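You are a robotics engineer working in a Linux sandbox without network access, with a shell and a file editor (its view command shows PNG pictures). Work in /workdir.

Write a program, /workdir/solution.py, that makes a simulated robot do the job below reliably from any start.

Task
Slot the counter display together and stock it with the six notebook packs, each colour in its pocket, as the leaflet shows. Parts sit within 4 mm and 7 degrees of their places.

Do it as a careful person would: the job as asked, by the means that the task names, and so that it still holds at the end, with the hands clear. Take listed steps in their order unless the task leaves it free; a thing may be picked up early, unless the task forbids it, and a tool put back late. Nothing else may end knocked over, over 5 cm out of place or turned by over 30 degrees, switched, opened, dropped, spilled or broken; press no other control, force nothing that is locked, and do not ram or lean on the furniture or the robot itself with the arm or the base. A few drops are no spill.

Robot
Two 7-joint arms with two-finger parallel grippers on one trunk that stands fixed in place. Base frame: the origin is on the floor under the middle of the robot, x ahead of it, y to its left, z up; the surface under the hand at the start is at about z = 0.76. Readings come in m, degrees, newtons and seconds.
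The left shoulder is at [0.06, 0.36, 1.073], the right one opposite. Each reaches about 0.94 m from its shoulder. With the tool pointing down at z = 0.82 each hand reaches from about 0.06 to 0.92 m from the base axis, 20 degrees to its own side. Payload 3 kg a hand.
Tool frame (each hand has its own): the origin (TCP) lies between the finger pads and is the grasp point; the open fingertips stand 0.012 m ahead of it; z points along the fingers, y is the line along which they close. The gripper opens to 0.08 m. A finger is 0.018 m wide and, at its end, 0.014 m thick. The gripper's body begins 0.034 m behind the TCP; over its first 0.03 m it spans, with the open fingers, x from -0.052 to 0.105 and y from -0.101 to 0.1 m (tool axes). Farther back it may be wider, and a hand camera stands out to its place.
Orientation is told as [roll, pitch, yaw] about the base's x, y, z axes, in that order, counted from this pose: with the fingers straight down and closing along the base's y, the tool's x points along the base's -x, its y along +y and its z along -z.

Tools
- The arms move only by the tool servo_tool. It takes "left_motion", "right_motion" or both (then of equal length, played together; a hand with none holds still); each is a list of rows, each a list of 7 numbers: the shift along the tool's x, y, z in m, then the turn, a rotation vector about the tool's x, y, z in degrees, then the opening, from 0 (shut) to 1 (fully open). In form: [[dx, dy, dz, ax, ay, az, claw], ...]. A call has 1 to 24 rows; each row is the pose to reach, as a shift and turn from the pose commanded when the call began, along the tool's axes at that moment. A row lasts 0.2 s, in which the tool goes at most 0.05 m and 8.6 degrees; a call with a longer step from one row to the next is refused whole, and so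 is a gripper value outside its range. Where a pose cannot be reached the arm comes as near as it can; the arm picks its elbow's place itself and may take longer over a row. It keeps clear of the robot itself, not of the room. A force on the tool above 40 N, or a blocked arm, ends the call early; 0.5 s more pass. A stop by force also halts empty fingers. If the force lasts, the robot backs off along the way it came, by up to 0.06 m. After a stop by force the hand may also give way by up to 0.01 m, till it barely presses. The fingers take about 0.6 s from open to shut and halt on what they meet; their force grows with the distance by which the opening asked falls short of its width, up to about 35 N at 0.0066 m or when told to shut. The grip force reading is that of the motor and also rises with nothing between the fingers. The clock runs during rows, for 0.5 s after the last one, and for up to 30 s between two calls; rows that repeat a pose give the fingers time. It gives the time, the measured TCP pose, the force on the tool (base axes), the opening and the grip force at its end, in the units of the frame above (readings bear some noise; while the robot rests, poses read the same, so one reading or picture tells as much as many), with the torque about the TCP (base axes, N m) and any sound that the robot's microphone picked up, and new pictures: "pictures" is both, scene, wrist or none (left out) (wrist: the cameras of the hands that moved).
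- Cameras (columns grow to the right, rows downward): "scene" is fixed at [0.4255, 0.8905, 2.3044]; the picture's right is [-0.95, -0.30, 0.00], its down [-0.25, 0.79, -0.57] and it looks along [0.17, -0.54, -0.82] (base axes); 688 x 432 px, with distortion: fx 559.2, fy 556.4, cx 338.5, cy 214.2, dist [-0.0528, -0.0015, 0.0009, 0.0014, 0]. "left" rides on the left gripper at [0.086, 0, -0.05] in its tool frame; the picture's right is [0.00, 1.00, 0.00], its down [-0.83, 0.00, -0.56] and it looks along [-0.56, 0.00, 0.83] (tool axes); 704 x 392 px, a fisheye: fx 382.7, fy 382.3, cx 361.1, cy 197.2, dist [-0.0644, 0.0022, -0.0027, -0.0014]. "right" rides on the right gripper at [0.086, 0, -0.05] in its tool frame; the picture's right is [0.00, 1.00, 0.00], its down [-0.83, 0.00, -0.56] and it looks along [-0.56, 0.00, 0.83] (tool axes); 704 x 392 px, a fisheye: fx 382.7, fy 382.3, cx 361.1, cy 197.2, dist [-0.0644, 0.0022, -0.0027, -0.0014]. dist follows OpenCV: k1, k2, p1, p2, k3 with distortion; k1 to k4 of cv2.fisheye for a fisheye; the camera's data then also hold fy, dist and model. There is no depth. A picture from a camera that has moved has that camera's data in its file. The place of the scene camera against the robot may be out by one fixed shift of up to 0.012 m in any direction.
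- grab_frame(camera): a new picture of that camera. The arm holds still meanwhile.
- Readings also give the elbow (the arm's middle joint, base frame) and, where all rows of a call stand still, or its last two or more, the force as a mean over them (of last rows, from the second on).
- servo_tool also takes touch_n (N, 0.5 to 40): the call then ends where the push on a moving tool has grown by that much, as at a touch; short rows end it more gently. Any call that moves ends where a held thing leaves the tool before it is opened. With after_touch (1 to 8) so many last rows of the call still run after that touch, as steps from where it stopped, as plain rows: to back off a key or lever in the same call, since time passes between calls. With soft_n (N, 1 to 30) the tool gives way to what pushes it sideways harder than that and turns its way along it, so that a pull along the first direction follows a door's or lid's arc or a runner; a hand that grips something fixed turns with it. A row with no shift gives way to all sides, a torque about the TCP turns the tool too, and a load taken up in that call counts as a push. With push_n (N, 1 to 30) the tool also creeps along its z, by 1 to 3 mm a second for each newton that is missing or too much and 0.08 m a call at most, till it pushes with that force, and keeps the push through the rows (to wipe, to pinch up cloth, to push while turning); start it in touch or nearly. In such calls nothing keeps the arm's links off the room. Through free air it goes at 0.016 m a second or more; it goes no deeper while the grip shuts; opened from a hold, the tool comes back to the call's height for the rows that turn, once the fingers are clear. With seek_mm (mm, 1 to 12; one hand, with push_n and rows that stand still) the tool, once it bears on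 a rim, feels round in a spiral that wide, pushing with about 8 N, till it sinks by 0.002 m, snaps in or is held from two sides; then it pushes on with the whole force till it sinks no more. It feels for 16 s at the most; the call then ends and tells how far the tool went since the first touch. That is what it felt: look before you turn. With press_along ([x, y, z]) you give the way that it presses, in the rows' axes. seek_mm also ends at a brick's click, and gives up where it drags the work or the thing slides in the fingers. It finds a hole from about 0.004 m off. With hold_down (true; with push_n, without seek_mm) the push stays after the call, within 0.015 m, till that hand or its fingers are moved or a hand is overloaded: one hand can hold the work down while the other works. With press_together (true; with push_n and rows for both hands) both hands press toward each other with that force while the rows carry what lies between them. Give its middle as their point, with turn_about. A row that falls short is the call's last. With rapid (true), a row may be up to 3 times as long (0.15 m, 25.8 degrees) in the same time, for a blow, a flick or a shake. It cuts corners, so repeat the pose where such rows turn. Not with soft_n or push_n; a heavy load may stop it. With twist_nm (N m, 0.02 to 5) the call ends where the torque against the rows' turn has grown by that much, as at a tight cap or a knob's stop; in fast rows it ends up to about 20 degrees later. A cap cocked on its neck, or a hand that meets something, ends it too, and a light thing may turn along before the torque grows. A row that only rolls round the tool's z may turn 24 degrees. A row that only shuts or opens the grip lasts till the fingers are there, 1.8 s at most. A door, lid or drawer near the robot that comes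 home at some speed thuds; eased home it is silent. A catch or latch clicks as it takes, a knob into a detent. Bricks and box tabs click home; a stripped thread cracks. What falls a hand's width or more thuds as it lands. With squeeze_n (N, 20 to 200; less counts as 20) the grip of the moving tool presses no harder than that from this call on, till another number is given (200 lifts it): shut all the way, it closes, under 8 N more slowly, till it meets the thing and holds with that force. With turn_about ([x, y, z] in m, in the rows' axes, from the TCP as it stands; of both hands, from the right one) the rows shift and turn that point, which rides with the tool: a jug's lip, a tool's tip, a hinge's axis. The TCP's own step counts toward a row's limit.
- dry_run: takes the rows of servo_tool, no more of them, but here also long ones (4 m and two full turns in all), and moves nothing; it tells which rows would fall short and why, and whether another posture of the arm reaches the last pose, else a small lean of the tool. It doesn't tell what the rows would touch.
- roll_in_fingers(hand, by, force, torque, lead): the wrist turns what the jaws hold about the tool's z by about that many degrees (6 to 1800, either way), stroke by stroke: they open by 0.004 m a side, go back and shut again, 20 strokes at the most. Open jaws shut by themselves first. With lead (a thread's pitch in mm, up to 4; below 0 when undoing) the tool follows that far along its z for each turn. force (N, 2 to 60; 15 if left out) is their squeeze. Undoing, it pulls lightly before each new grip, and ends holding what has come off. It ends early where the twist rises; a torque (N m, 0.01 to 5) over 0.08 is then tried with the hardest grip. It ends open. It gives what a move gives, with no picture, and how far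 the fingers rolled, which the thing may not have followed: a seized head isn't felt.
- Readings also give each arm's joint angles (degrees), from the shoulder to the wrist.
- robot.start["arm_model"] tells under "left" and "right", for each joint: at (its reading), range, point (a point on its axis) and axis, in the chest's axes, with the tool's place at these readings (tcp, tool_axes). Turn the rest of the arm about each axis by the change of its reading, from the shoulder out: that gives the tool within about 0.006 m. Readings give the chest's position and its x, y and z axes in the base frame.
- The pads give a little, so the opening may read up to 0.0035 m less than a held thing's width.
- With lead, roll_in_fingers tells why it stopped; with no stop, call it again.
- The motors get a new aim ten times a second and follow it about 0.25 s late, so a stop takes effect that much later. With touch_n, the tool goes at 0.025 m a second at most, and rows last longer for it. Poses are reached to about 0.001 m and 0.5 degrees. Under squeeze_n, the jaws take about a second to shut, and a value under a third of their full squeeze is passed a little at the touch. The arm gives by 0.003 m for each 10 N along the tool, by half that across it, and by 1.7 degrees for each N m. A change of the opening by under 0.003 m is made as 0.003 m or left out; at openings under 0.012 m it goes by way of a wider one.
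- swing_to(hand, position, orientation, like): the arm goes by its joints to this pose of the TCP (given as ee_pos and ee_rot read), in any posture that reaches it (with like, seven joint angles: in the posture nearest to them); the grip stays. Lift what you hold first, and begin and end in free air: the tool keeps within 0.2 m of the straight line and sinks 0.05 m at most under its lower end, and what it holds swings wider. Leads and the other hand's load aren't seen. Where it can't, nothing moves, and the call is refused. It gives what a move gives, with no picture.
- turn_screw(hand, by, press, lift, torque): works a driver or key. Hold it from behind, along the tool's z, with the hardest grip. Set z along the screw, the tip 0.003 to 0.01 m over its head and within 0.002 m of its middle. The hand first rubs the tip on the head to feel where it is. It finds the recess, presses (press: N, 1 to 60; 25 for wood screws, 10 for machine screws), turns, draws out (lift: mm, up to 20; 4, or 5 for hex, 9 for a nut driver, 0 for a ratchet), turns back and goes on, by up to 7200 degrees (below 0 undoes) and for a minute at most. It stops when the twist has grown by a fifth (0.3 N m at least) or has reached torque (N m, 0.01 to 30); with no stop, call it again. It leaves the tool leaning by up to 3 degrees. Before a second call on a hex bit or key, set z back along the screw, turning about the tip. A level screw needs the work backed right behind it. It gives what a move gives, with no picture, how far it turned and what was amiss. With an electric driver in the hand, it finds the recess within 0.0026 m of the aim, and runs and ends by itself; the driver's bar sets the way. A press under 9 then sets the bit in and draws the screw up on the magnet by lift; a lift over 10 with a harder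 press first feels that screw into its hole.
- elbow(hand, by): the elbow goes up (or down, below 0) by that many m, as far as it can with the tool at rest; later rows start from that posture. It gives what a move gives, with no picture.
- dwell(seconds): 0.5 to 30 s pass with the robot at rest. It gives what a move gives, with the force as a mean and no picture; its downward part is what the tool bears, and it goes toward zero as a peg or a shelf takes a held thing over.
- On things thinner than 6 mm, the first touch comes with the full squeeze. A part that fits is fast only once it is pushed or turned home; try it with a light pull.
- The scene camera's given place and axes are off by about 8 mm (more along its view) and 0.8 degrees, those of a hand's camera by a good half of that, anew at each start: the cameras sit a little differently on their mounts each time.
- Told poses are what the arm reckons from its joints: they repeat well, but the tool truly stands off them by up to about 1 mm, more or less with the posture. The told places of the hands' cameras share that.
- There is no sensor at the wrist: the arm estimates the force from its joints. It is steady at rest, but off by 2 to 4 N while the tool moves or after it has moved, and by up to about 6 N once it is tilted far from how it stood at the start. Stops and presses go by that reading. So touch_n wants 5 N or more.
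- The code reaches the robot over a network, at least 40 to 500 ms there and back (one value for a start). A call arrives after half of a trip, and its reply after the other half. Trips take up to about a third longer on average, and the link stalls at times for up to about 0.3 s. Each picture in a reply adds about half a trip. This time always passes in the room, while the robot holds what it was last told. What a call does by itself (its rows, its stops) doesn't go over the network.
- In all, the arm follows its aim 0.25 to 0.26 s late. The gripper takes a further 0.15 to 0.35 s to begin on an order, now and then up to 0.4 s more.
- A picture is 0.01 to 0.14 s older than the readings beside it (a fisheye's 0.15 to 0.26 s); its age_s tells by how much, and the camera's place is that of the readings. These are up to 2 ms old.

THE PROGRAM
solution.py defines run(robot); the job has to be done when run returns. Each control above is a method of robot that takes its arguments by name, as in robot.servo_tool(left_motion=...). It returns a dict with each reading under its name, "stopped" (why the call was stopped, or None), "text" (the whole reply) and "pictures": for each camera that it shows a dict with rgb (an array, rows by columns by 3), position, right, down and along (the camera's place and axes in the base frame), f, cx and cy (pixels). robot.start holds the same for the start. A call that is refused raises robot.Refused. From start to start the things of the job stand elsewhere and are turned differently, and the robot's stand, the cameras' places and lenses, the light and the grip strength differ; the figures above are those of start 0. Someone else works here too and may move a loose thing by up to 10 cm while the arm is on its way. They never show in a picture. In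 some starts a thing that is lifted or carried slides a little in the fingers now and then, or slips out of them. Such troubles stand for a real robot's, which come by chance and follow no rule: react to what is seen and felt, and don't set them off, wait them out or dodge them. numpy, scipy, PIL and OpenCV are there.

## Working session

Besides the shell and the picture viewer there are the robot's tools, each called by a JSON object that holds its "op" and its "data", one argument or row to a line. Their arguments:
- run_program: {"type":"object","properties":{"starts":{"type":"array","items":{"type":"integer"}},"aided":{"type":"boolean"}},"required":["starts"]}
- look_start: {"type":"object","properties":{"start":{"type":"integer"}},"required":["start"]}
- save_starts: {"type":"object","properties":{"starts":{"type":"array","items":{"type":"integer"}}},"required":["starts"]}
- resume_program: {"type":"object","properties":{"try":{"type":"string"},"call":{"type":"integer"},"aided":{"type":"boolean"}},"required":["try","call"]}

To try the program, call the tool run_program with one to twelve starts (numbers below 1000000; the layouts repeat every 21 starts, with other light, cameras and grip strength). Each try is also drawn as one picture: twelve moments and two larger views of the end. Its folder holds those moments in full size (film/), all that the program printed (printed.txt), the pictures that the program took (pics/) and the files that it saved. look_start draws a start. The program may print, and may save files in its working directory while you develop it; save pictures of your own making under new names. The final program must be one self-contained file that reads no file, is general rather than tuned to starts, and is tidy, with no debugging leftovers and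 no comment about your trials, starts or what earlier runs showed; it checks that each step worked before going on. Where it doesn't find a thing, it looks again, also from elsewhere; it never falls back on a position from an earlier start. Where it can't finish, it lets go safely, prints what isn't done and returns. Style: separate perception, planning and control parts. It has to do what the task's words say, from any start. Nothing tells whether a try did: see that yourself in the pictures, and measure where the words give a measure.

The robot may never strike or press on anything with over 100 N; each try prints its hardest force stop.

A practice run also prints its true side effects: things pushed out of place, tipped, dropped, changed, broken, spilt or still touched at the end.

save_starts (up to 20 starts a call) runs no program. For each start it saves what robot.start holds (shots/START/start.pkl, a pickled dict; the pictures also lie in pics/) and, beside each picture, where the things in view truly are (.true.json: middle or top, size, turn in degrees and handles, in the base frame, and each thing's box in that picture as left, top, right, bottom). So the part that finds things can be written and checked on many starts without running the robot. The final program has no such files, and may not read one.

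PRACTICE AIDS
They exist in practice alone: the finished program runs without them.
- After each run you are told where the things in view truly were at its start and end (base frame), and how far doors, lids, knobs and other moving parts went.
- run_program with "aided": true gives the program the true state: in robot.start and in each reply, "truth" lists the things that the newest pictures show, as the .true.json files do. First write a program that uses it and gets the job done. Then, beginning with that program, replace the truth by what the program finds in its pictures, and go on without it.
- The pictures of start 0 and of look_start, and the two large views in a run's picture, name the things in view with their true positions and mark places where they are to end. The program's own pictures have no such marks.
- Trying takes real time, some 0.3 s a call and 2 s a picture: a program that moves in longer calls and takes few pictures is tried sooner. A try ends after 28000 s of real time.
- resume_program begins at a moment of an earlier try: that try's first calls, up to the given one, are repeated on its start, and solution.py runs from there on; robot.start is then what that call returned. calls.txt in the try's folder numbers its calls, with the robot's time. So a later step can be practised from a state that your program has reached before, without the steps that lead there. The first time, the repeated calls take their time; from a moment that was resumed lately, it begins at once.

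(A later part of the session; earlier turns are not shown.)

```bash
cd /workdir; cat src/e_job.py
```

```text
# ======================================================================================
# JOB
# ======================================================================================

REST = {hand: tool_pose((0.38, 0.57 * SIDE[hand], 1.06)) for hand in HANDS}
SURVEYS = (
    (("left", (0.4, 0.22, 1.12), 0, 0), ("left", (0.6, 0.25, 1.12), 0, 0),
     ("right", (0.4, -0.2, 1.12), 0, 0), ("right", (0.62, -0.2, 1.13), -25, 0),
     ("right", (0.74, -0.4, 1.13), 10, -10)),
    (("left", (0.42, 0.45, 1.15), -50, 0), ("left", (0.66, 0.3, 1.15), -90, 0),
     ("left", (0.42, 0.15, 1.15), 30, 0), ("right", (0.42, -0.15, 1.15), -30, 0),
     ("right", (0.45, -0.5, 1.15), 40, 0), ("right", (0.72, -0.2, 1.15), -40, -10)),
)
ATTEMPTS = 7
OFFSETS = np.array([(0, 0, 0), (0, -1, 0), (0, 1.2, 0), (1, 0, 0), (-1, 0, 0), (0, -1.8, 0), (0, 2, 0)]) / 1000    # of the tries at a place
SEATED = 0.007                                  # a part this near to its floor is past all narrows


class Handling:
    """Moves the hands among the things on the table: looks, takes, hands over and puts down."""

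    def __init__(self, robot):
        self.arms, self.table = Arms(robot), Table()
        self.held = {}                  # hand: the grasp that it has made

    # ---- Moving and looking

    def view(self, hand):
        arms = self.arms
        return View(arms.picture(hand), hand, self.table.mounts[hand],
                    {h: arms.tool(h) for h in HANDS}, {h: arms.opening(h) for h in HANDS})

    def movers(self, hand):
        return hand_movers(self.arms.opening(hand), self.held.get(hand))

    def hand_at(self, hand):
        """The hand and its load, where they are now."""
        bodies = self.movers(hand)
        move_bodies(bodies, self.arms.aim[hand])
        return bodies

    def loaded_hand(self, hand):
        return self.hand_at(hand) if hand in self.held else []

    def go(self, hand, goal, make_way=True):
        """Takes a hand and its load along a free route; an idle hand in the way goes to rest first."""
        other = OTHER[hand]
        path, room = route(hand, self.arms.aim[hand], goal, self.movers(hand), self.table.scene() + self.loaded_hand(other))
        if room < -0.002:
            raise Trouble(f"there is no free way for the {hand} hand")
        if make_way and other not in self.held:
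            if clearance(self.movers(hand), path, self.hand_at(other), 0.08).min() < 0.065:
                self.rest(other)
        self.arms.travel(hand, path)

    def rest(self, hand, afresh=False):
        with suppress(FellShort):
            self.go(hand, REST[hand], make_way=False)
        if afresh or self.arms.wound_up(hand):
            self.arms.unwind(hand, REST[hand])

    def lower(self, hand, distance, newtons=8.0, narrows=()):
        """Goes down that far, gently at first, at last and past the narrows, which are given as depths.
        Returns how much of the way is left."""
        start = self.arms.tool(hand)[2, 3]
        self.arms.probe(hand, np.outer(cautious_steps(distance, [0.003, *narrows, distance - 0.003]), -EZ), newtons)
        return distance - (start - self.arms.tool(hand)[2, 3])

    def look_from(self, hand, tool):
        self.arms.set_opening(hand, FULL_OPENING)
        with suppress(FellShort):
            self.go(hand, tool)
        return self.view(hand)

    def lookout(self, hand, target, bearings, **options):
        """Where an empty hand can see the target from. Its bearings count toward the other side."""
        return plan_lookout(hand, target, [-SIDE[hand] * bearing for bearing in bearings],
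                            self.table.scene(), self.loaded_hand(OTHER[hand]), **options)

    def look_at(self, hand, target, bearings, **options):
        tool = self.lookout(hand, target, bearings, **options)
        if tool is None:
            raise Trouble(f"the {hand} hand finds no place to look from")
        return self.look_from(hand, tool)

    def look_round(self, target):
        """Views of the table round the target, from high up and from one side after another."""
        near = "left" if target[1] > 0 else "right"
        for hand, bearing in ((near, 130), (near, 65), (near, 0), (OTHER[near], 50), (OTHER[near], 105), (near, -55)):
            tool = self.lookout(hand, np.array([*target[:2], TABLE_Z + 0.03]), (bearing, bearing - 20, bearing + 20),
                                distances=(0.38, 0.44, 0.5), slants=((65, 0), (52, 0)))
            if tool is not None and hand not in self.held:
                if OTHER[hand] not in self.held:
                    self.rest(OTHER[hand])
                yield self.look_from(hand, tool)

    def survey(self):
        views = []
        for hand in HANDS:
            self.arms.straight(hand, raised(self.arms.aim[hand], 1.12 - self.arms.aim[hand][2, 3]))
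        for stations in SURVEYS:
            for hand in HANDS:
                self.arms.straight(OTHER[hand], raised(REST[OTHER[hand]], 0.06), 0.045)
                for _, position, yaw, pitch in (station for station in stations if station[0] == hand):
                    self.arms.straight(hand, tool_pose(position, yaw, pitch), 0.045)
                    views.append(self.view(hand))
            missing = self.table.read(views)
            if missing is None:
                return
        raise Trouble(f"the {missing} was not found")

    def locate(self, body, views, span=0.012):
        """Makes sure of the place of the body and its group from these views, or else from further ones."""
        group = self.table.group_of(body)
        if self.table.confirm(views, group, span, [body for hand in self.held for body in self.hand_at(hand)[2:]]):
            return
        if group in self.table.loose:
            self.search_for(body)
            return
        views = []
        for view in self.look_round(group[0].middle):
            views.append(view)
            if self.table.find_again(views, group):
                return
        raise Trouble(f"the {group[0].name} is lost")

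    def search_for(self, part):
        """Looks for a part that is not where it was: round that place first, then farther off."""
        self.table.lose(part)
        views = []
        for shift in ((0, 0, 0), (-0.12, 0.14, 0), (-0.12, -0.14, 0), (0.16, 0, 0)):
            target, views = part.middle + shift, views[:2]
            for count, view in enumerate(self.look_round(target), 1):
                views.append(view)
                if count == 4 and self.table.find_lost(views, part, target):
                    return
            if len(views) > 1 and self.table.find_lost(views, part, target):
                return
        raise Trouble(f"the {part.name} is lost")

    # ---- Taking and putting down

    def take(self, plan, name):
        """Grips a part. The plan gives the grasp, with its part, for things as they stand now."""
        for _ in range(6):
            grasp = plan()
            if grasp is None:
                raise Trouble(f"the {name} cannot be gripped where it is")
            hand, part, tool = grasp.hand, grasp.part, as_gripped(grasp.part) @ grasp.grip
            views = [self.look_from(hand, within_reach(hand, backed_off(tool, STAND_OFF)))]
            stand_off = self.arms.aim[hand]
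            self.locate(part, views)
            distance, angle = gap_between(tool, as_gripped(part) @ grasp.grip)
            if distance > 0.008 or angle > 5 or self.arms.aim[hand] is not stand_off:
                continue
            if part in self.table.racked and not self.table.measure_racked(views, part):
                self.search_for(part)
            elif ways_to_take(part, [grasp], self.table.scene(), least=0.0) and self.close_on(grasp, as_gripped(part)):
                return hand
        raise Trouble(f"the {name} could not be gripped")

    def close_on(self, grasp, place):
        """Goes in from the stand-off, rights the part to that pose, and grips. Fingers that take a thin
        part by its edges first feel for what it lies on."""
        arms, hand, part, tool = self.arms, grasp.hand, grasp.part, place @ grasp.grip
        lean = ((part.pose - place) @ backed_off(grasp.grip, grasp.depth - FINGER_TIP))[:3, 3]
        steps = cautious_steps(grasp.depth + WAY_IN, [WAY_IN])
        part.snags.append(grasp.first_grip)
        arms.set_opening(hand, grasp.gape)
        arms.straight(hand, pose(lean) @ backed_off(tool, grasp.depth + WAY_IN), 0.015)
        if not arms.probe(hand, np.outer(steps, tool[:3, 2]) - np.outer(np.clip((steps - WAY_IN) / 0.009 - 0.4, 0, 1), lean)):
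            part.pose = place
            arms.settle(hand, tool, np.zeros(3), 0.0006)
            if grasp.depth < PLATE and arms.probe(hand, np.outer(np.arange(1, 6) * 0.001, tool[:3, 2]), 6):
                arms.straight(hand, backed_off(arms.aim[hand], 0.0004))
            asked, squeeze = hold_for(part, grasp)
            arms.set_opening(hand, asked, squeeze)
            if max(asked + 0.002, grasp.width - 0.003) < arms.opening(hand) < grasp.width + 0.003:
                self.held[hand] = grasp
                arms.gripping.add(hand)
                part.snags.pop()
                return True
            arms.set_opening(hand, grasp.gape)
        arms.straight(hand, within_reach(hand, backed_off(tool, STAND_OFF)), 0.015)
        return False

    def lift_out(self, hand):
        """A post that leans is wedged in its stand, and so it is set upright first."""
        arms, part = self.arms, self.held[hand].part
        part.homes.append(part.pose)
        self.table.remove(part)
        tool = within_reach(hand, stood_up(part.pose) @ inverse(part.pose) @ arms.aim[hand])
        part.pose = stood_up(part.pose)
        lifted = within_reach(hand, pose(way_out(part, tool, self.movers(hand), self.table.scene())) @ tool)
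        arms.travel(hand, leg(hand, arms.aim[hand], tool, 0.003, 1.2) + [tool] + leg(hand, tool, lifted, 0.008))

    def let_go(self, hand):
        hold = self.held.pop(hand)
        self.arms.gripping.discard(hand)
        self.arms.set_opening(hand, hold.gape)
        with suppress(FellShort):
            self.arms.straight(hand, within_reach(hand, backed_off(self.arms.aim[hand], hold.depth + 0.018)), 0.012)

    def hand_over(self, giver, goal):
        """The other hand takes the part over, with a grasp that suits the goal or leads to one that does."""
        hold, taker = self.held[giver], OTHER[giver]
        part = hold.part
        takers, scene = [grasp for grasp, _ in goal.ways(all_grasps(part.kind))], self.table.scene()
        meeting = next(itertools.chain(meetings(hold, takers, scene), relays(hold, takers, scene)), None)
        if meeting is None:
            raise Trouble(f"the {part.name} cannot be handed over")
        grasp, place = meeting
        self.rest(taker)
        self.go(giver, place @ hold.grip)
        for _ in range(3):
            part.pose = self.arms.tool(giver) @ inverse(hold.flat_grip)
            views = [self.look_from(taker, backed_off(part.pose @ grasp.grip, STAND_OFF)), self.view(giver)]
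            before = part.pose
            if not self.table.measure_offered(views, part, self.arms.tool(giver)):
                raise Trouble(f"the {part.name} is not to be seen in the fingers")
            hold.grip = inverse(part.pose) @ self.arms.tool(giver)
            if gap_between(before @ grasp.grip, part.pose @ grasp.grip)[0] < 0.008 and self.close_on(grasp, part.pose):
                self.let_go(giver)
                self.rest(giver)
                return
        raise Trouble(f"the {part.name} could not be handed over")

    def pick(self, part, goal):
        """Gets the part into a hand in a way that suits the goal. Returns that hand and the part's pose there."""
        table = self.table
        for _ in range(5):
            if not self.held:
                if [part] in table.loose:
                    self.make_grippable(part, goal)
                self.lift_out(self.take(lambda: plan_pick(part, table.scene(), goal), part.name))
            (hand, hold), = self.held.items()
            for _, place in goal.ways([hold], least=0.0):
                return hand, place
            stops = (place for stop in plan_stops(part, goal, table.scene()) for _, place in stop.ways([hold], least=0.0))
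            place = next(stops, None)
            if place is None:
                self.hand_over(hand, goal)
            else:
                self.put_down(hand, place)
        raise Trouble(f"the {part.name} is held the wrong way")

    def put_down(self, hand, place):
        hold = self.held[hand]
        self.go(hand, raised(place @ hold.grip, 0.035))
        self.lower(hand, 0.037)
        hold.part.pose = max((place @ turn for turn in turns_of(hold.part)), key=lambda turned: turned[2, 2].round(2))
        self.table.loose.append([hold.part])
        self.let_go(hand)

    def put_aside(self, hand):
        """Puts what the hand holds on a free spot of the table, the way up that it is held."""
        hold = self.held[hand]
        held = self.arms.aim[hand] @ inverse(hold.grip)
        place = plan_aside(hold, held, self.table.scene())
        if place is None:
            raise Trouble(f"there is no room to put the {hold.part.name} down")
        self.put_down(hand, place)

    def free_hands(self):
        """After a step that went wrong: notes what has left the fingers, and takes empty hands into free air."""
        arms, table = self.arms, self.table
        for hand, hold in list(self.held.items()):
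            if hold.part in table.scene():
                self.let_go(hand)
            elif not arms.holds(hand):
                del self.held[hand]
                arms.gripping.discard(hand)
                if not self.held:
                    hold.part.pose = arms.tool(hand) @ inverse(hold.grip)
                    table.lose(hold.part)
        for hand in HANDS:
            if hand not in self.held:
                with suppress(FellShort):
                    for tool in (backed_off(arms.aim[hand], 0.04), raised(backed_off(arms.aim[hand], 0.04), 0.03)):
                        if tool[2, 3] < REST[hand][2, 3] + 0.1:
                            arms.straight(hand, within_reach(hand, tool), 0.015)

    # ---- Sliding things over the table

    def overlook(self, body):
        """A view of the whole of a thing on the table, from the nearer hand."""
        return self.look_at("left" if body.middle[1] > 0 else "right", body.middle, (25, 50, 0, 75),
                            distances=(0.3, 0.35, 0.4, 0.46), slants=((62, 0), (50, 0)))

    def hover(self, tools):
        """Brings shut hands over these poses. Two hands need their plain postures to come close together."""
        for hand in HANDS:
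            if hand not in tools or len(tools) > 1:
                self.rest(hand, afresh=hand in tools)
        for hand, tool in tools.items():
            self.arms.set_opening(hand, 0)
            self.go(hand, raised(tool, 0.05), make_way=False)
< truncated lines 300-508 >
...without=self.table.display) if part.name == step.name]
        return min(parts, key=lambda part: (part.kind != "panel" and cost_of(self.grasp_for(part, step)), part.middle[0]))

    def make_handy(self, step):
        """Makes room round a part that has no plain grasp, or draws its rack nearer. The near post
        is the handle of the stand, and so it waits till the far one is in reach."""
        table, part = self.table, step.part
        group = table.group_of(part)
        if group in table.loose:
            if plan_pick(part, table.scene(), self.goal_for(part, step)) is None:
                self.clear_away([Body("reach", pose(part.middle), Shape().block(0.2, 0.2, 0.1, -0.1))])
            return
        for wanted in group[1:] if part.kind == "post" else [part]:
            if self.grasp_for(wanted, step) is None:
                grasp = self.grasp_for(wanted, step, [*table.display, *table.racked])
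                if grasp is None:
                    self.pull_rack(group)
                else:
                    self.clear_away(hand_bodies(wanted.pose @ grasp.grip, FULL_OPENING))

    def height_over(self, hand, place):
        """How high the held part is over that place on the plinth."""
        return (self.arms.tool(hand) - self.table.display[0].pose @ place @ self.held[hand].grip)[2, 3]

    def carry_over(self, hand, place, lift):
        return self.table.display[0].pose @ raised(place, lift) @ self.held[hand].grip

    def measure_hold(self, hand, watcher):
        """Measures how the part sits in the fingers and where the display stands, from the holding
        hand's view and the other's."""
        hold, views, tool = self.held[hand], [self.view(hand), watcher], self.arms.tool(hand)
        hold.part.pose = tool @ inverse(hold.flat_grip)
        self.locate(self.table.display[0], views, 0.004)
        if not self.table.measure_held(views, hold.part, tool):
            raise Trouble(f"the {hold.part.name} is not to be seen in the fingers")
        hold.grip = inverse(hold.part.pose) @ tool

    def align(self, hand, place, lift):
        """Brings the held part that high over its place, till the pictures show it there."""
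        part = self.held[hand].part
        foot = np.outer((-0.5, 0.5), part.shape.size * EX)
        for _ in range(3):
            self.measure_hold(hand, self.view(OTHER[hand]))
            goal = self.table.display[0].pose @ raised(place, lift)
            miss = np.abs(apply(goal, foot) - apply(part.pose, foot))[:, :2].max()
            self.arms.settle(hand, goal @ self.held[hand].grip, apply(inverse(self.held[hand].grip), foot[1]))
            if miss < 0.0012:
                return

    def insert(self, hand, place):
        """Brings the held part into its place, as far down as the fingers have room. Returns how
        far it has yet to slide."""
        table, hold = self.table, self.held[hand]
        part, plinth = hold.part, table.display[0]
        entering = entering_pose(part.kind, place, hand)
        low = lift_for([Body(part.kind, np.eye(4))], plinth.pose @ entering, table.display, 0.004)
        low += 0.003 * (part.kind == "post")
        high = low + 0.04
        self.go(hand, self.carry_over(hand, entering, high))
        bearings = {"panel": (70, 55, 85), "post": (100, 115, 85)}.get(part.kind, (45, 30, 60))
        watcher = self.look_at(OTHER[hand], apply(plinth.pose @ entering, (0, 0, low + 0.02)), bearings)
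        for attempt in range(1 if part.kind == "header" else 4):
            offset = OFFSETS[part.misses % len(OFFSETS)]
            self.measure_hold(hand, self.view(OTHER[hand]) if attempt else watcher)
            self.arms.straight(hand, self.carry_over(hand, entering, max(low, self.height_over(hand, entering))))
            descent = leg(hand, self.arms.aim[hand], self.carry_over(hand, entering, low), 0.0033)
            if self.arms.follow({hand: descent}, touch_n=8):
                if part.kind == "post":
                    self.note_length(hand, entering)
            else:
                self.align(hand, pose(offset) @ entering, low)
                drop = max(lift_for(hand_movers(opening), self.carry_over(hand, place, 0), table.display, 0.0015)
                           for opening in (hold.width, hold.gape))
                if drop > POCKETED.get(part.kind, 0.0) + GUIDED.get(part.kind, 0.004):
                    raise Trouble(f"the {part.name} has slid in the fingers")
                if part.kind == "panel":
                    self.slot_in(hand, entering, place)
                elif part.kind == "post":
                    self.plug_in(hand, entering, place)
                elif part.kind in POCKETED:
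                    self.slide_in(hand, place, drop, offset)
                elif part.kind in BOARD_HEIGHT:
                    self.work_in(hand, place, drop)
                elif self.hang_in(hand, place):
                    return drop
                if part.kind != "header" and self.height_over(hand, place) < max(drop + 0.003, SEATED):
                    return drop
            part.misses += 1
            self.arms.straight(hand, raised(self.arms.aim[hand], high - self.height_over(hand, entering)), 0.01)
        raise Trouble(f"the {part.name} does not go in")

    def hang_in(self, hand, place):
        """Lowers the header into the posts. Tells whether it is in both: where it misses one, it turns in the fingers."""
        self.lower(hand, self.height_over(hand, place) + 0.0035)
        self.measure_hold(hand, self.view(OTHER[hand]))
        feet = apply(inverse(self.table.display[0].pose @ place) @ self.held[hand].part.pose, np.outer(HOLE_X, EX))
        return feet[:, 2].max() < POST_SLOT / 2

    def work_in(self, hand, place, drop):
        """Lowers the held part into its place. Where it catches, it is wiggled under a light push."""
        part = self.held[hand].part
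        for _ in range(4):
            height = self.height_over(hand, place)
            self.lower(hand, height - (drop or -0.0035), 8, [height - NOTCH_ENTRY] * (part.kind in BOARD_HEIGHT))
            height = self.height_over(hand, place)
            if height < max(drop + 0.003, SEATED):
                return
            self.arms.wiggle(hand, raised(self.table.display[0].pose @ place, height), 0.002)
            if not max(drop + 0.003, SEATED) < self.height_over(hand, place) < height - 0.002:
                return

    def slide_in(self, hand, place, drop, offset):
        """A pocket's back wall is higher than its front: the part keeps off that wall till it is
        past its top, and then goes down close along it."""
        arms = self.arms
        if self.lower(hand, min(0.011, self.height_over(hand, place) - drop)) < 0.002:
            shift = self.table.display[0].pose[:3, :3] @ (0.002 * EY - offset)
            arms.follow({hand: [pose(shift) @ arms.aim[hand]] * 2})
            if self.height_over(hand, place) > drop + 0.001:
                self.work_in(hand, place, drop)

    def slot_in(self, hand, entering, place):
        """A panel's back corner finds the slot first; then its foot follows and is levelled."""
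        arms, across = self.arms, self.table.display[0].pose[:3, 0]
        grip, deep = self.held[hand].grip, SLOT_DEPTH - 0.012
        for width in (0, 0.003, 0.0045):
            if self.height_over(hand, entering) > deep + 0.003:
                if width:
                    sweep = [across * width * share - 0.001 * EZ for share in np.sin(np.linspace(0, 2 * np.pi, 21))]
                    arms.follow({hand: [pose(shift) @ arms.aim[hand] for shift in sweep]})
                self.lower(hand, self.height_over(hand, entering) - deep, 6)
        if self.height_over(hand, entering) <= deep + 0.003:
            level = arms.aim[hand] @ inverse(entering @ grip) @ place @ grip
            arms.follow({hand: leg(hand, arms.aim[hand], level, 0.002, 0.8)})
            self.lower(hand, self.height_over(hand, place) + 0.0035)

    def note_length(self, hand, entering):
        """A leaning post that touches the rim of its hole shows how far it reaches out of the
        fingers. Returns by how much that was misjudged."""
        hold, error = self.held[hand], self.height_over(hand, entering) - (SLOT_DEPTH - 0.0015)
        hold.grip = raised(hold.grip, error)
        return abs(error)

    def plug_in(self, hand, entering, place):
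        """A post's lowest corner dips into the hole and is led into that corner of it; then the
        post is set upright and goes down."""
        arms, way = self.arms, self.table.display[0].pose[:3, :3] @ post_corner(hand)
        if self.lower(hand, self.height_over(hand, entering) - 0.012, 6) > 0.001:
            if self.note_length(hand, entering) > 0.006:
                return
            slope = np.tan(np.radians(POST_LEAN))
            shifts = np.outer(np.linspace(0, POST_INSET + 0.0035, 8), way - slope * EZ) + 0.0003 * EZ
            arms.follow({hand: [pose(shift) @ arms.aim[hand] for shift in shifts]})
            if self.lower(hand, self.height_over(hand, entering) - 0.0125, 6) > 0.0015:
                return
        upright = self.carry_over(hand, place, self.height_over(hand, entering))
        arms.follow({hand: leg(hand, arms.aim[hand], upright, 0.005, 1.2)})
        self.lower(hand, self.height_over(hand, place) + 0.0035)

    def release(self, hand, place, drop):
        """Lets the part go in its place. Where it has a way to slide yet, the fingers guide it."""
        hold = self.held[hand]
        hold.part.pose = self.table.display[0].pose @ place
        self.table.display.append(hold.part)
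        if drop:
            self.arms.set_opening(hand, hold.width + 0.003)
        self.let_go(hand)
        self.arms.set_opening(hand, FULL_OPENING)

    def check(self, step, views):
        """Measures where the step's part has come to stand on the display."""
        self.locate(self.table.display[0], views, 0.004)
        if not (self.table.measure_fitted(views, step.part) and self.table.sits(step.part, step.place)):
            self.table.lose(step.part)
            raise Trouble(f"the {step.name} does not sit in its place")

    def true_up(self, step):
        """Looks at a post from its side and from the front. If it leans, sets it upright between the fingers."""
        arms, table, post = self.arms, self.table, step.part
        hands = [hand for hand in HANDS if hand not in self.held]
        hand = max(hands, key=lambda hand: -SIDE[hand] * step.place[0, 3])
        for attempt in range(3):
            self.check(step, [self.look_at(hand, post.middle + 0.07 * EZ, (bearing, bearing - 15, bearing + 15))
                              for bearing in (100, 15)])
            place = table.display[0].pose @ step.place
            grasp = plan_true_up(post, place, table.scene(without=[post]), hands) if leans(post) else None
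            if grasp is None or attempt == 2:
                break
            hand, tool = grasp.hand, place @ grasp.grip
            self.go(hand, backed_off(tool, STAND_OFF))
            arms.set_opening(hand, grasp.gape)
            if not arms.probe(hand, np.outer(cautious_steps(STAND_OFF, [STAND_OFF]), tool[:3, 2])):
                for opening in (POST_SIDE + 0.008, POST_SIDE + 0.002, grasp.gape):
                    arms.set_opening(hand, opening)
                post.pose = turned_like(post, place)
            arms.straight(hand, backed_off(tool, STAND_OFF), 0.012)
        if leans(post):
            raise Trouble("a post leans")
        post.pose = turned_like(post, place)

    def fit(self, step):
        if [step] != self.steps_left()[:1]:
            return
        if step.part is None:
            step.part = self.choose(step)
        for hand in HANDS:
            if hand in self.held and self.held[hand].part is not step.part:
                self.put_aside(hand)
            if hand not in self.held and self.arms.wound_up(hand):
                self.rest(hand)
        if step.name == "header":
            for hand in self.held:
                self.rest(hand)
            for post in (step for step in self.steps if step.name == "post"):
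                self.true_up(post)
        if not self.held:
            self.make_handy(step)
        hand, place = self.pick(step.part, self.goal_for(step.part, step))
        place = inverse(self.table.display[0].pose) @ place
        self.release(hand, place, self.insert(hand, place))
        self.check(step, [self.view(hand), self.view(OTHER[hand])])

    # ---- The whole job

    def steps_left(self):
        return [step for step in self.steps if step.part not in self.table.display]

    def recover(self, afresh):
        """Brings hands and beliefs back in order after a step that went wrong; afresh, also the postures."""
        table = self.table
        self.free_hands()
        for hand in HANDS:
            if afresh:
                self.rest(hand, afresh)
        for hand, hold in list(self.held.items()):
            if hold.part not in [step.part for step in self.steps]:
                self.put_aside(hand)
        for part in list(table.lost):
            steps = [step for step in self.steps_left() if step.name == part.name]
            part.homes += [table.display[0].pose @ step.place for step in steps]
            self.search_for(part)
            for step in steps:
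                if table.sits(part, step.place):
                    for other in steps:
                        other.part = part if other is step else None
                    table.remove(part)
                    table.display.append(part)

    def persist(self, action, *arguments):
        """Does one thing, with fresh attempts where it goes wrong."""
        fell_short = False
        for attempt in range(ATTEMPTS):
            try:
                if attempt:
                    self.recover(fell_short)
                return action(*arguments)
            except Trouble as trouble:
                if attempt == ATTEMPTS - 1:
                    raise
                print(f"Trying again: {trouble}.")
                fell_short = isinstance(trouble, FellShort)

    def work(self):
        for action in (self.survey, self.bring_plinth, self.calibrate):
            self.persist(action)
        while self.steps_left():
            self.persist(self.fit, self.steps_left()[0])
            self.persist(self.return_racks)

    def finish(self):
        """Puts down what is still held, and takes the hands clear."""
        with suppress(Trouble):
            self.free_hands()
        for hand in HANDS:
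            with suppress(Trouble):
                if hand in self.held:
                    self.put_aside(hand)
                self.rest(hand)


def run(robot):
    job = Job(robot)
    try:
        job.work()
        print("The display is built and stocked.")
    except Trouble as trouble:
        print(f"Giving up: {trouble}. Not in place: {', '.join(step.name for step in job.steps_left())}.")
    job.finish()
```

```bash
cd /workdir; sed -n 296,512p src/e_job.py
```

```text
                self.rest(hand, afresh=hand in tools)
        for hand, tool in tools.items():
            self.arms.set_opening(hand, 0)
            self.go(hand, raised(tool, 0.05), make_way=False)

    def rise_and_see(self, hands, body, place):
        """Lifts the hands off a thing that they were to slide to that place, and sees how far it came."""
        aim, group, start = self.arms.aim, self.table.group_of(body), body.pose
        self.arms.follow({hand: [raised(aim[hand], lift) for lift in (0.01, 0.04, 0.07)] for hand in hands})
        aim.update({hand: self.arms.tool(hand) for hand in hands})
        place_bodies(group, place)
        views = [self.overlook(body)]
        self.table.track(views, group, start)
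        self.locate(body, views)

    def drag(self, body, hand, tools, newtons):
        """Draws a thing over the table with shut fingertips on its top."""
        arms = self.arms
        self.hover({hand: tools[0]})
        arms.straight(hand, raised(tools[0], 0.008))
        touched = self.lower(hand, 0.016, 6) > 0.001
        start = arms.tool(hand)
        if touched:
            arms.draw(hand, [tool[:3, 3] - tools[0][:3, 3] for tool in tools], newtons)
        shift = pose((arms.tool(hand) - start)[:3, 3] * (1, 1, 0))
        self.rise_and_see([hand], body, come_to_rest(body.shape, shift @ body.pose))

    def stand_up(self, part, pinches, way, place):
        """Takes a pack that lies flat between both hands, and stands it on the table."""
        arms = self.arms

        def move(shifts, outward=0.0, **options):
            return arms.follow({hand: [pose(shift + outward * share * out) @ arms.aim[hand]
                                       for shift, share in zip(shifts, np.linspace(0, 1, len(shifts) + 1)[1:])]
                                for hand, (_, out) in pinches.items()}, **options)

        self.hover({hand: pose(PINCH_GAP * out) @ tool for hand, (tool, out) in pinches.items()})
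        part.homes += [part.pose, place]
        if not move(np.linspace(-0.005, -0.05, 10)[:, None] * EZ, touch_n=10):
            move(np.zeros((16, 3)), -PINCH_GAP - 0.005, touch_n=8)
            move(np.zeros((2, 3)), -0.0025)
            for start, end in zip(way, way[1:]):
                move(np.linspace(0, end - start, 4 + int(np.linalg.norm(end - start) / 0.008))[1:])
            move(np.zeros((6, 3)), PINCH_GAP + 0.0025)
            part.pose = place
        move(np.outer((0.01, 0.03, 0.05), EZ))
        self.locate(part, [self.overlook(part)], 0.02)

    def nudge(self, part, handy):
        """Draws a part to a place where it is handy. Tells whether there was a way to."""
        plan = plan_nudge(part, self.table.scene(), handy)
        if plan is not None:
            self.drag(part, *plan, 16 if part.kind == "pack" else 6)
        return plan is not None

    def make_grippable(self, part, goal):
        """Draws a loose part to where it can be gripped, or else to where it can be stood up."""
        def handy(moved, others):
            return plan_pick(moved, others, goal) or plan_raise(moved, others)

        for _ in range(4):
            if plan_pick(part, self.table.scene(), goal):
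                return
            plan = plan_raise(part, self.table.scene())
            if plan is not None:
                self.stand_up(part, *plan)
            elif not self.nudge(part, handy):
                return


class Job(Handling):
    """The leaflet's steps, and what has to be made ready for them."""

    def __init__(self, robot):
        super().__init__(robot)
        self.steps = leaflet()
        self.site, self.homes = None, {}

    # ---- Making room

    def frame_at_site(self):
        return [Body("plinth", self.site), *self.table.display[1:],
                *(Body(step.name, self.site @ step.place) for step in self.steps_left()
                  if step.name == "panel" or step.name in BOARD_HEIGHT)]

    def clear_away(self, zone):
        """Sets aside the risers that stand in the zone, or where they could not be gripped later."""
        table, frame, left = self.table, self.frame_at_site(), []

        def fine(riser, others):
            place = next(step.place for step in self.steps if step.name == riser.kind)
            pocket = Goal(riser, self.site @ place, frame, POCKETED[riser.kind])
            return room_for(riser, riser.pose, zone)[0] >= 0.02 and plan_grasp(riser, others + frame, pocket) is not None

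        def goals_for(riser):
            others = table.scene(without=[riser])
            low, high = sorted(rack[0].pose[1, 3] for rack in table.racks[:2])
            spots = table_spots(riser.middle, (low - 0.115, high + 0.25))
            rooms = room_for(riser, spots, [*others, *frame, *zone])
            for margin, (spot, room) in itertools.product((0.05, 0.025), zip(spots, rooms)):
                if room >= margin and fine(Body(riser.kind, spot), others):
                    yield Goal(riser, spot, others)

        for _ in range(12):
            risers = [part for part, in table.loose if "riser" in part.kind and part not in left
                      and not fine(part, table.scene(without=[part, *table.display]))]
            if not risers:
                return
            free = [riser for riser in risers if plan_grasp(riser, table.scene())]
            riser = max(free or risers, key=lambda body: body.middle[2])
            if not free and riser.pose[2, 2] > 0.99 and self.nudge(riser, functools.partial(plan_grasp, least=0.008)):
                continue
            goals = itertools.tee(itertools.islice(goals_for(riser), 40))
            goal = next(itertools.chain((goal for goal in goals[0] if plan_grasp(riser, table.scene(), goal)), goals[1]), None)
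            if goal is not None:
                self.put_down(*self.pick(riser, goal))
            elif room_for(riser, riser.pose, zone)[0] >= 0.005:
                left.append(riser)
            else:
                raise Trouble(f"there is no room for the {riser.name}")
        raise Trouble("the risers could not be set aside")

    def bring_plinth(self):
        """Turns the plinth to face the robot, and slides it to where both hands reach all of it."""
        table, plinth = self.table, self.table.display[0]
        self.site = plan_site(plinth, table.racked)
        for attempt in range(14):
            slack = 1 + attempt // 9
            facing = abs(turn_to(plinth.pose, self.site)) < slack * SITE_TURN
            goal = self.site if facing else pose(-TURNING_ROOM * EX) @ self.site
            distance = gap_between(plinth.pose, goal)[0]
            if facing and distance < slack * SITE_SHIFT:
                self.site = plinth.pose
                return
            self.clear_away(swept_by(plinth, goal))
            if attempt == 0:
                self.locate(plinth, [self.overlook(plinth)])
            if distance > (0.1 if facing else 0.035) or not self.carry_plinth(goal):
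                self.drag_plinth(goal)
        raise Trouble("the plinth could not be brought within reach")

    def drag_plinth(self, goal):
        display = self.table.display
        plan = plan_drag(display[0], goal, self.table.scene(without=display))
        if plan is None:
            raise Trouble("no hand gets at the plinth")
        self.drag(display[0], *plan, 16)

    def carry_plinth(self, goal):
        """Takes the plinth some way between both hands, with risers set aside for them. Tells whether there was a way."""
        arms, table, plinth = self.arms, self.table, self.table.display[0]
        plan = plan_carry(plinth, goal, table.racked)
        if plan is None:
            return False
        paths, place = plan
        if any(len(free_run(hand, path, table.scene(without=[plinth]))) < len(path) for hand, path in paths.items()):
            hands = [body for path in paths.values() for tool in path for body in hand_bodies(tool, 0)]
            self.clear_away(swept_by(plinth, goal) + hands)
        self.hover({hand: path[0] for hand, path in paths.items()})
        down = {hand: [raised(path[0], lift) for lift in np.linspace(0.045, 0, 10)] for hand, path in paths.items()}
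        if not arms.follow(down, touch_n=10):
            arms.follow(paths)
        self.rise_and_see(HANDS, plinth, place)
        return True

    def calibrate(self):
        plinth, views = self.table.display[0], []
        for hand in HANDS:
            for bearing, distance in ((0, 0.24), (85, 0.3), (160, 0.24), (60, 0.2)):
                views.append(self.look_at(hand, plinth.middle, (bearing, bearing - 20, bearing + 20),
                                          distances=distance + np.array([0, 0.04, 0.08, 0.14]), slants=((60, 0),)))
        self.locate(plinth, views)
        if self.table.calibrate(views, [self.table.display]) < 0.75:
            raise Trouble("the cameras do not agree on the plinth")
        self.table.slack = 0.0005

    def fixtures(self, rack):
        """The things round a rack that cannot be set aside."""
        return [body for group in (self.table.display, *self.table.racks) if group is not rack for body in group]

    def slide_rack(self, rack, place):
        """Slides a rack over the table by one of the parts in it."""
        self.clear_away([Body(rack[0].kind, place)])
        hand = self.take(lambda: plan_handle(rack, place, self.table.scene(without=rack)), rack[0].name)
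        motion = place @ inverse(rack[0].pose)
        self.arms.follow({hand: leg(hand, self.arms.aim[hand], motion @ self.arms.aim[hand], 0.005, 2)})
        self.let_go(hand)
        self.rise_and_see([hand], rack[0], place)

    def pull_rack(self, rack):
        place = plan_pull(rack, self.homes.setdefault(rack[0], rack[0].pose), self.fixtures(rack))
        if place is not None:
            self.slide_rack(rack, place)

    def return_racks(self):
        """A rack goes back as soon as its far parts are out."""
        for rack in self.table.racks[:2]:
            home = self.homes.get(rack[0], rack[0].pose)
            if rack[1:] and gap_between(rack[0].pose, home)[0] > 0.03 and all_handy(rack, home, self.fixtures(rack)):
                self.slide_rack(rack, home)

    # ---- Fitting a part

    def goal_for(self, part, step):
        table = self.table
        return Goal(part, table.display[0].pose @ step.place, table.scene(), POCKETED.get(part.kind, 0.0))

    def grasp_for(self, part, step, scene=None):
        return plan_grasp(part, scene or self.table.scene(), self.goal_for(part, step))

    def choose(self, step):
        """The handiest part for the step; of the panels, the foremost."""
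        parts = [part for part in self.table.scene(without=self.table.display) if part.name == step.name]
        return min(parts, key=lambda part: (part.kind != "panel" and cost_of(self.grasp_for(part, step)), part.middle[0]))

    def make_handy(self, step):
        """Makes room round a part that has no plain grasp, or draws its rack nearer. The near post
```

```bash
cd /workdir; cat src/bc_table.py; cat src/d_control.py
```

```text
# ---- What the pictures have shown so far

GOOD_FIT = 0.5


def laid_flat(body, others):
    """The body's pose with a face flat on the table, if it is close to that or has nothing to lean on."""
    place, middle = come_to_rest(body.shape, body.pose), pose(body.shape.middle)
    distance, angle = gap_between(place @ middle, body.pose @ middle)
    return place if distance < 0.003 and angle < 4 or room_for(body, body.pose, others)[0] > 0.006 else None


def fit_leaning(views, rack, scene):
    """Fits a rack by its own edges, and then how each of its parts leans in it."""
    base, found = rack[0], rack[0].pose
    search(views, [base], scene, pose(base.middle), [0.006, 0.006, 0, 0, 0, 1], budget=1000)
    refine(views, [base], scene, [on_table([base])], (2.5, 2))
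    move_bodies(rack[1:], base.pose @ inverse(found))
    for part in rack[1:]:
        fits = []
        leaning = [stood_up(part.pose) @ pose(roll=share * MOST_LEAN[base.kind]) for share in (0, -0.5, 0.5, -1, 1)]
        for part.pose in (part.pose, *leaning):
            refine(views, [part], scene, [Freedom([part], [0.0005, 0.0002, 0, 0.5, 0, 0.2], part.pose)], (4, 2))
            fits.append((support(views, [part], scene) + 0.04 * (not fits), part.pose))
        part.pose = max(fits, key=lambda fit: fit[0])[1]


def fit_shifted(views, body, others):
    """A plain block that was moved along its edges still fits by halves where it was."""
    before, fit = body.pose, support(views, [body], others)
    if fit < 0.75:
        shifts = itertools.product((-0.06, 0, 0.06), repeat=2)
        hunt(views, [body], others, [pose((x, y, 0)) @ before for x, y in shifts], 0.03, 12)
        if support(views, [body], others) < max(fit + 0.12, 0.65) or room_for(body, body.pose, others)[0] < -0.003:
            body.pose = before


class Table:
    """What stands where. A group is a thing on the table, followed by the parts that it holds."""

    def __init__(self):
        self.mounts = {hand: np.eye(4) for hand in HANDS}
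        self.slack = 0.002              # how far off the cameras' places may be, even with the mounts
        self.display = loaded("plinth")
        self.racks = [loaded("board rack", BOARD_RACK), loaded("pack rack", PACK_RACK),
                      loaded("post stand", POST_STAND)]
        self.loose, self.lost = [], []

    @property
    def groups(self):
        return [self.display, *self.racks, *self.loose]

    @property
    def racked(self):
        return [body for rack in self.racks for body in rack]

    def scene(self, without=()):
        return [body for group in self.groups for body in group if body not in without]

    def group_of(self, body):
        return next(group for group in self.groups if body in group)

    def remove(self, body):
        self.group_of(body).remove(body)
        self.loose = [group for group in self.loose if group]

    def lose(self, part):
        if part in self.scene():
            self.remove(part)
        if part not in self.lost:
            self.lost.append(part)

    def read(self, views):
        """Finds the whole kit. Returns the name of something that it could not find, if any."""
        scene = []
        for group in [self.display, *self.racks]:
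            find(views, group, scene)
            scene += group
            if support(views, group, scene) < 0.7 * GOOD_FIT:
                return group[0].kind
        self.loose = []
        self.calibrate(views, self.groups)
        wanted = ["low riser", "tall riser"] * 2
        while wanted:
            riser = find_loose(views, set(wanted), self.scene())
            if riser is None:
                return wanted[0]
            wanted.remove(riser.kind)
            self.loose.append([riser])
        self.calibrate(views, self.groups)
        packs = self.racks[1][1:]
        for pack, colour in zip(packs, pack_colours(views, packs, self.scene())):
            pack.name = f"{colour} pack"
        return None

    def calibrate(self, views, groups):
        """Finds how each camera truly sits on its hand, from its views of things of known shape.
        Tells how well they fit."""
        bodies, mounts = [body for group in groups for body in group], {}
        for hand in HANDS:
            mounts[hand] = Freedom([view for view in views if view.hand == hand], [0.003, 0.003, 0.008] + [0.4] * 3)
            mounts[hand].moved = pose_step(self.mounts[hand])
        for view in views:
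            view.pose = view.told @ self.mounts[view.hand]
        refine(views, bodies, self.scene(), [*mounts.values(), *map(on_table, groups), *unsteady(views)],
               (18, 13, 9, 6, 4, 2.5, 2))
        self.mounts = {hand: step_pose(freedom.moved) for hand, freedom in mounts.items()}
        return support(views, bodies, self.scene())

    def confirm(self, views, group, span=0.012, held=()):
        """Looks for a group near where it was. Tells whether it is there."""
        flat = laid_flat(group[0], self.scene(without=group))
        scene, before = [*self.scene(), *held], [body.pose for body in group]
        if flat is not None:
            place_bodies(group, flat)
        search(views, group, scene, pose(group[0].middle), [span, span, 0, 0, 0, 300 * span], budget=1500)
        freedom = on_table(group) if flat is not None else Freedom(group, [0.003, 0.003, 0.001, 1, 1, 3], pose(group[0].middle))
        refine(views, group, scene, [freedom, *unsteady(views, self.slack, 200 * self.slack)])
        if group[0].kind in MOST_LEAN:
            fit_leaning(views, group, scene)
        if len(group) == 1 and flat is not None:
            fit_shifted(views, group[0], [body for body in scene if body is not group[0]])
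        if support(views, group, scene) >= GOOD_FIT:
            return True
        for body, place in zip(group, before):
            body.pose = place
        return False

    def track(self, views, group, start):
        """Looks for a group that was slid, all along its way from the start to where it should be."""
        end = group[0].pose
        distance, angle = gap_between(start, end)
        shares = np.linspace(0, 1, 2 + int(max(distance / 0.035, angle / 14)))
        hunt(views, group, self.scene(without=group), [blend(start, end, share) for share in shares], 0.025, 8)

    def find_again(self, views, group):
        """Looks far and wide for a rack or the display, when it is no longer where it was."""
        before, others = group[0].pose, self.scene(without=group)
        starts = [before @ pose((x, y, 0), yaw) for x, y, yaw in
                  itertools.product((-0.08, 0, 0.08), (-0.08, 0, 0.08), (-30, 0, 30))]
        for look in (lambda: hunt(views, group, others, starts, 0.04, 15), lambda: find(views, group, others)):
            look()
            if support(views, group, self.scene()) >= GOOD_FIT:
                return True
            place_bodies(group, before)
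        return False

    def find_lost(self, views, part, near):
        """Looks for a lost part in any pose, once the things round it are made sure of."""
        for group in self.groups:
            if np.linalg.norm((group[0].middle - near)[:2]) < 0.3:
                self.confirm(views, group, 0.006)
        if not find_fallen(views, part, self.scene(), near):
            return False
        part.snags = []
        part.reversible |= part.kind in BOARD_HEIGHT and part.kind not in PRINTED
        self.lost.remove(part)
        self.loose.append([part])
        self.confirm(views, [part], 0.004)
        return True

    def measure_part(self, views, part, spread, spans):
        """Fits one part on its own, beside the group that it stands in."""
        before = part.pose
        fit = fit_near(views, part, [], self.scene(), before, spans, lambda: [Freedom([part], spread, part.pose)])
        if fit < 0.8 * GOOD_FIT:
            part.pose = before
        return part.pose is not before

    def measure_racked(self, views, part):
        return self.measure_part(views, part, [0.001, 0.0007, 0, 0.5, 0, 0.5], (0.004, 0, 0, 0, 0, 0))

    def measure_fitted(self, views, part):
        """A post has hardly any play in its hole, but enough to lean."""
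        if part.kind == "post":
            return self.measure_part(views, part, [0.0003, 0.0003, 0.0003, 1, 1, 0.5], (0, 0, 0, 3, 3, 0))
        return self.measure_part(views, part, [0.002, 0.001, 0.0005, 1, 0.5, 0.5], (0.003, 0.002, 0, 0, 0, 0))

    def measure_held(self, views, part, tool):
        """Fits a held part and the display at once; the first view is that of the holding hand.
        A post shows too little of its ends to tell how high it is held."""
        frame, ends = pose(tool[:3, 3]), part.kind != "post"
        frame[:3, :3] = Rotation.align_vectors([tool[:3, 1], EZ], [EY, EZ], [100, 1])[0].as_matrix()

        def freedoms():
            return [Freedom([part], [0.001 + 0.002 * ends, 0.0004, 0.003 * ends, 0.1, 3, 0.1], frame),
                    Freedom(self.display, [0.002, 0.002, 0.001, 0.15, 0.15, 0.5], self.display[0].pose),
                    *unsteady(views[1:], 0.001, 0.3)]

        return any(fit_near(views, part, self.display, [*self.scene(), part], frame,
                            scale * np.array([0.02 * ends, 0, 0.028 * ends, 0, 12, 0]), freedoms) >= 0.8 * GOOD_FIT
                   for scale in (1, 2.5))

    def measure_offered(self, views, part, tool):
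        """Fits a part that one hand offers to the other; it may have slid between the pads."""
        return any(fit_near(views, part, [], [*self.scene(), part], tool, scale * np.array([0.015, 0, 0.02, 0, 12, 0]),
                            lambda: [Freedom([part], [0.003, 0.001, 0.003, 1, 3, 1], tool), *unsteady(views[1:], 0.001, 0.3)])
                   >= 0.8 * GOOD_FIT for scale in (1, 2.5))

    def sits(self, part, place):
        """Whether the part is in that place on the plinth."""
        middle = pose(part.shape.middle)
        distance, angle = gap_between(turned_like(part, self.display[0].pose @ place) @ middle, part.pose @ middle)
        return distance < (0.008 if part.kind == "post" else 0.0045) and angle < 6


# ======================================================================================
# CONTROL
# ======================================================================================

GIVE = 0.0004                                   # of an arm, for each newton
PLAIN_POSTURE = [30, -30, 0, 140, 0, 65, 30]


class Trouble(Exception):
    """A step did not go as planned."""


class FellShort(Trouble):
    """A hand came only near to its goal."""


class Arms:
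    """Moves the arms through poses of the base frame, and keeps their latest readings."""

    ROWS = 22

    def __init__(self, robot):
        self.robot, self.state = robot, robot.start
        self.aim = {hand: self.tool(hand) for hand in HANDS}
        self.claw = {hand: min(1.0, self.opening(hand) / FULL_OPENING) for hand in HANDS}
        self.gripping = set()

    def call(self, control, **arguments):
        try:
            return getattr(self.robot, control)(**arguments)
        except self.robot.Refused as refusal:
            raise Trouble(f"the robot refused: {refusal}") from refusal

    def tool(self, hand):
        roll, pitch, yaw = self.state[f"{hand}_ee_rot"]
        return pose(self.state[f"{hand}_ee_pos"], yaw, pitch, roll) @ DOWN

    def opening(self, hand):
        return self.state[f"{hand}_gripper_width"]

    def force(self, hand):
        return np.array(self.state[f"{hand}_contact_force"])

    def holds(self, hand):
        """Whether something keeps the fingers wider apart than they were told."""
        return self.opening(hand) > self.claw[hand] * FULL_OPENING + 0.0018

    def picture(self, hand):
        return self.call("grab_frame", camera=hand)["pictures"][hand]

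    def play(self, pieces, **options):
        motions = {f"{hand}_motion": [[*pose_step(inverse(self.aim[hand]) @ tool).tolist(), self.claw[hand]]
                                      for tool in piece] for hand, piece in pieces.items()}
        self.state = self.call("servo_tool", **motions, **options)
        for hand, piece in pieces.items():
            self.aim[hand] = self.tool(hand) if self.state["stopped"] else piece[-1]

    def follow(self, paths, **options):
        """Takes each hand through its poses, one row each. Returns why it stopped early, if so."""
        for first in range(0, max(map(len, paths.values())), self.ROWS):
            self.play({hand: path[first:first + self.ROWS] for hand, path in paths.items()}, **options)
            for hand in self.gripping:
                if not self.holds(hand):
                    raise Trouble(f"the {hand} hand has lost what it held")
            if self.state["stopped"]:
                return self.state["stopped"]
        return None

    def travel(self, hand, path):
        """A move through free air."""
        stopped = self.follow({hand: path})
        distance, angle = gap_between(self.tool(hand), path[-1])
        if not stopped and (distance > 0.002 or angle > 1):
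            self.aim[hand] = self.tool(hand)
            stopped = self.follow({hand: leg(hand, self.aim[hand], path[-1]) + path[-1:]})
            distance, angle = gap_between(self.tool(hand), path[-1])
        if stopped:
            raise Trouble(f"the {hand} hand was {stopped}")
        if distance > 0.008 or angle > 3:
            self.aim[hand] = self.tool(hand)
            raise FellShort(f"the {hand} hand fell short of its goal")
        self.aim[hand] = blend(self.aim[hand], self.tool(hand), 0.3)

    def straight(self, hand, goal, step=0.03):
        self.travel(hand, leg(hand, self.aim[hand], goal, step))

    def wound_up(self, hand):
        """Whether the elbow has wandered off to one side."""
        return not -80 < self.state[f"{hand}_joint angles"][2] < 25

    def unwind(self, hand, tool):
        """Takes up the plain posture for this pose; the hand may swing wide meanwhile."""
        turn = Rotation.from_matrix((tool @ DOWN)[:3, :3]).as_euler("xyz", degrees=True)
        self.state = self.call("swing_to", hand=hand, position=tool[:3, 3].tolist(), orientation=turn.tolist(),
                               like=PLAIN_POSTURE)
        self.aim[hand] = self.tool(hand) if self.state["stopped"] else tool

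    def settle(self, hand, goal, point, tolerance=0.0003):
        """Goes to the pose, then trims it till a point of the tool's frame reads as in place."""
        self.straight(hand, goal, 0.015)
        for _ in range(3):
            miss = apply(goal, point) - apply(self.tool(hand), point)
            if np.linalg.norm(miss) < tolerance:
                break
            self.follow({hand: [pose(0.8 * miss) @ self.aim[hand]] * 2})

    def probe(self, hand, shifts, newtons=8.0):
        """Moves through shifts from the present aim till the tool touches. Tells whether it did."""
        return self.follow({hand: [pose(shift) @ self.aim[hand] for shift in shifts]}, touch_n=newtons) is not None

    def wiggle(self, hand, frame, width):
        """Presses down lightly while the tool sways along and about the axes of a level frame."""
        phases = np.linspace(0, 2 * np.pi, self.ROWS + 1)[1:]
        sways = [pose((0.5 * width * np.sin(3 * phase), width * np.sin(2 * phase), 0), 200 * width * np.sin(3 * phase))
                 for phase in phases]
        self.follow({hand: [frame @ sway @ inverse(frame) @ self.aim[hand] for sway in sways]},
                    push_n=7, press_along=(-self.aim[hand][2, :3]).tolist())
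        self.aim[hand] = raised(self.tool(hand), -GIVE * max(0, self.force(hand)[2]))

    def draw(self, hand, shifts, newtons):
        """Presses down on what the hand touches while it makes these shifts."""
        path = [pose(shift) @ self.aim[hand] for shift in shifts]
        self.follow({hand: path[:1] * 2 + path}, push_n=newtons, press_along=(-self.aim[hand][2, :3]).tolist())
        self.aim[hand] = self.tool(hand)

    def set_opening(self, hand, width, squeeze=200):
        claw = float(np.clip(width / FULL_OPENING, 0, 1))
        if claw != self.claw[hand]:
            self.claw[hand] = claw
            self.play({hand: [self.aim[hand]] * 2}, squeeze_n=squeeze)
```

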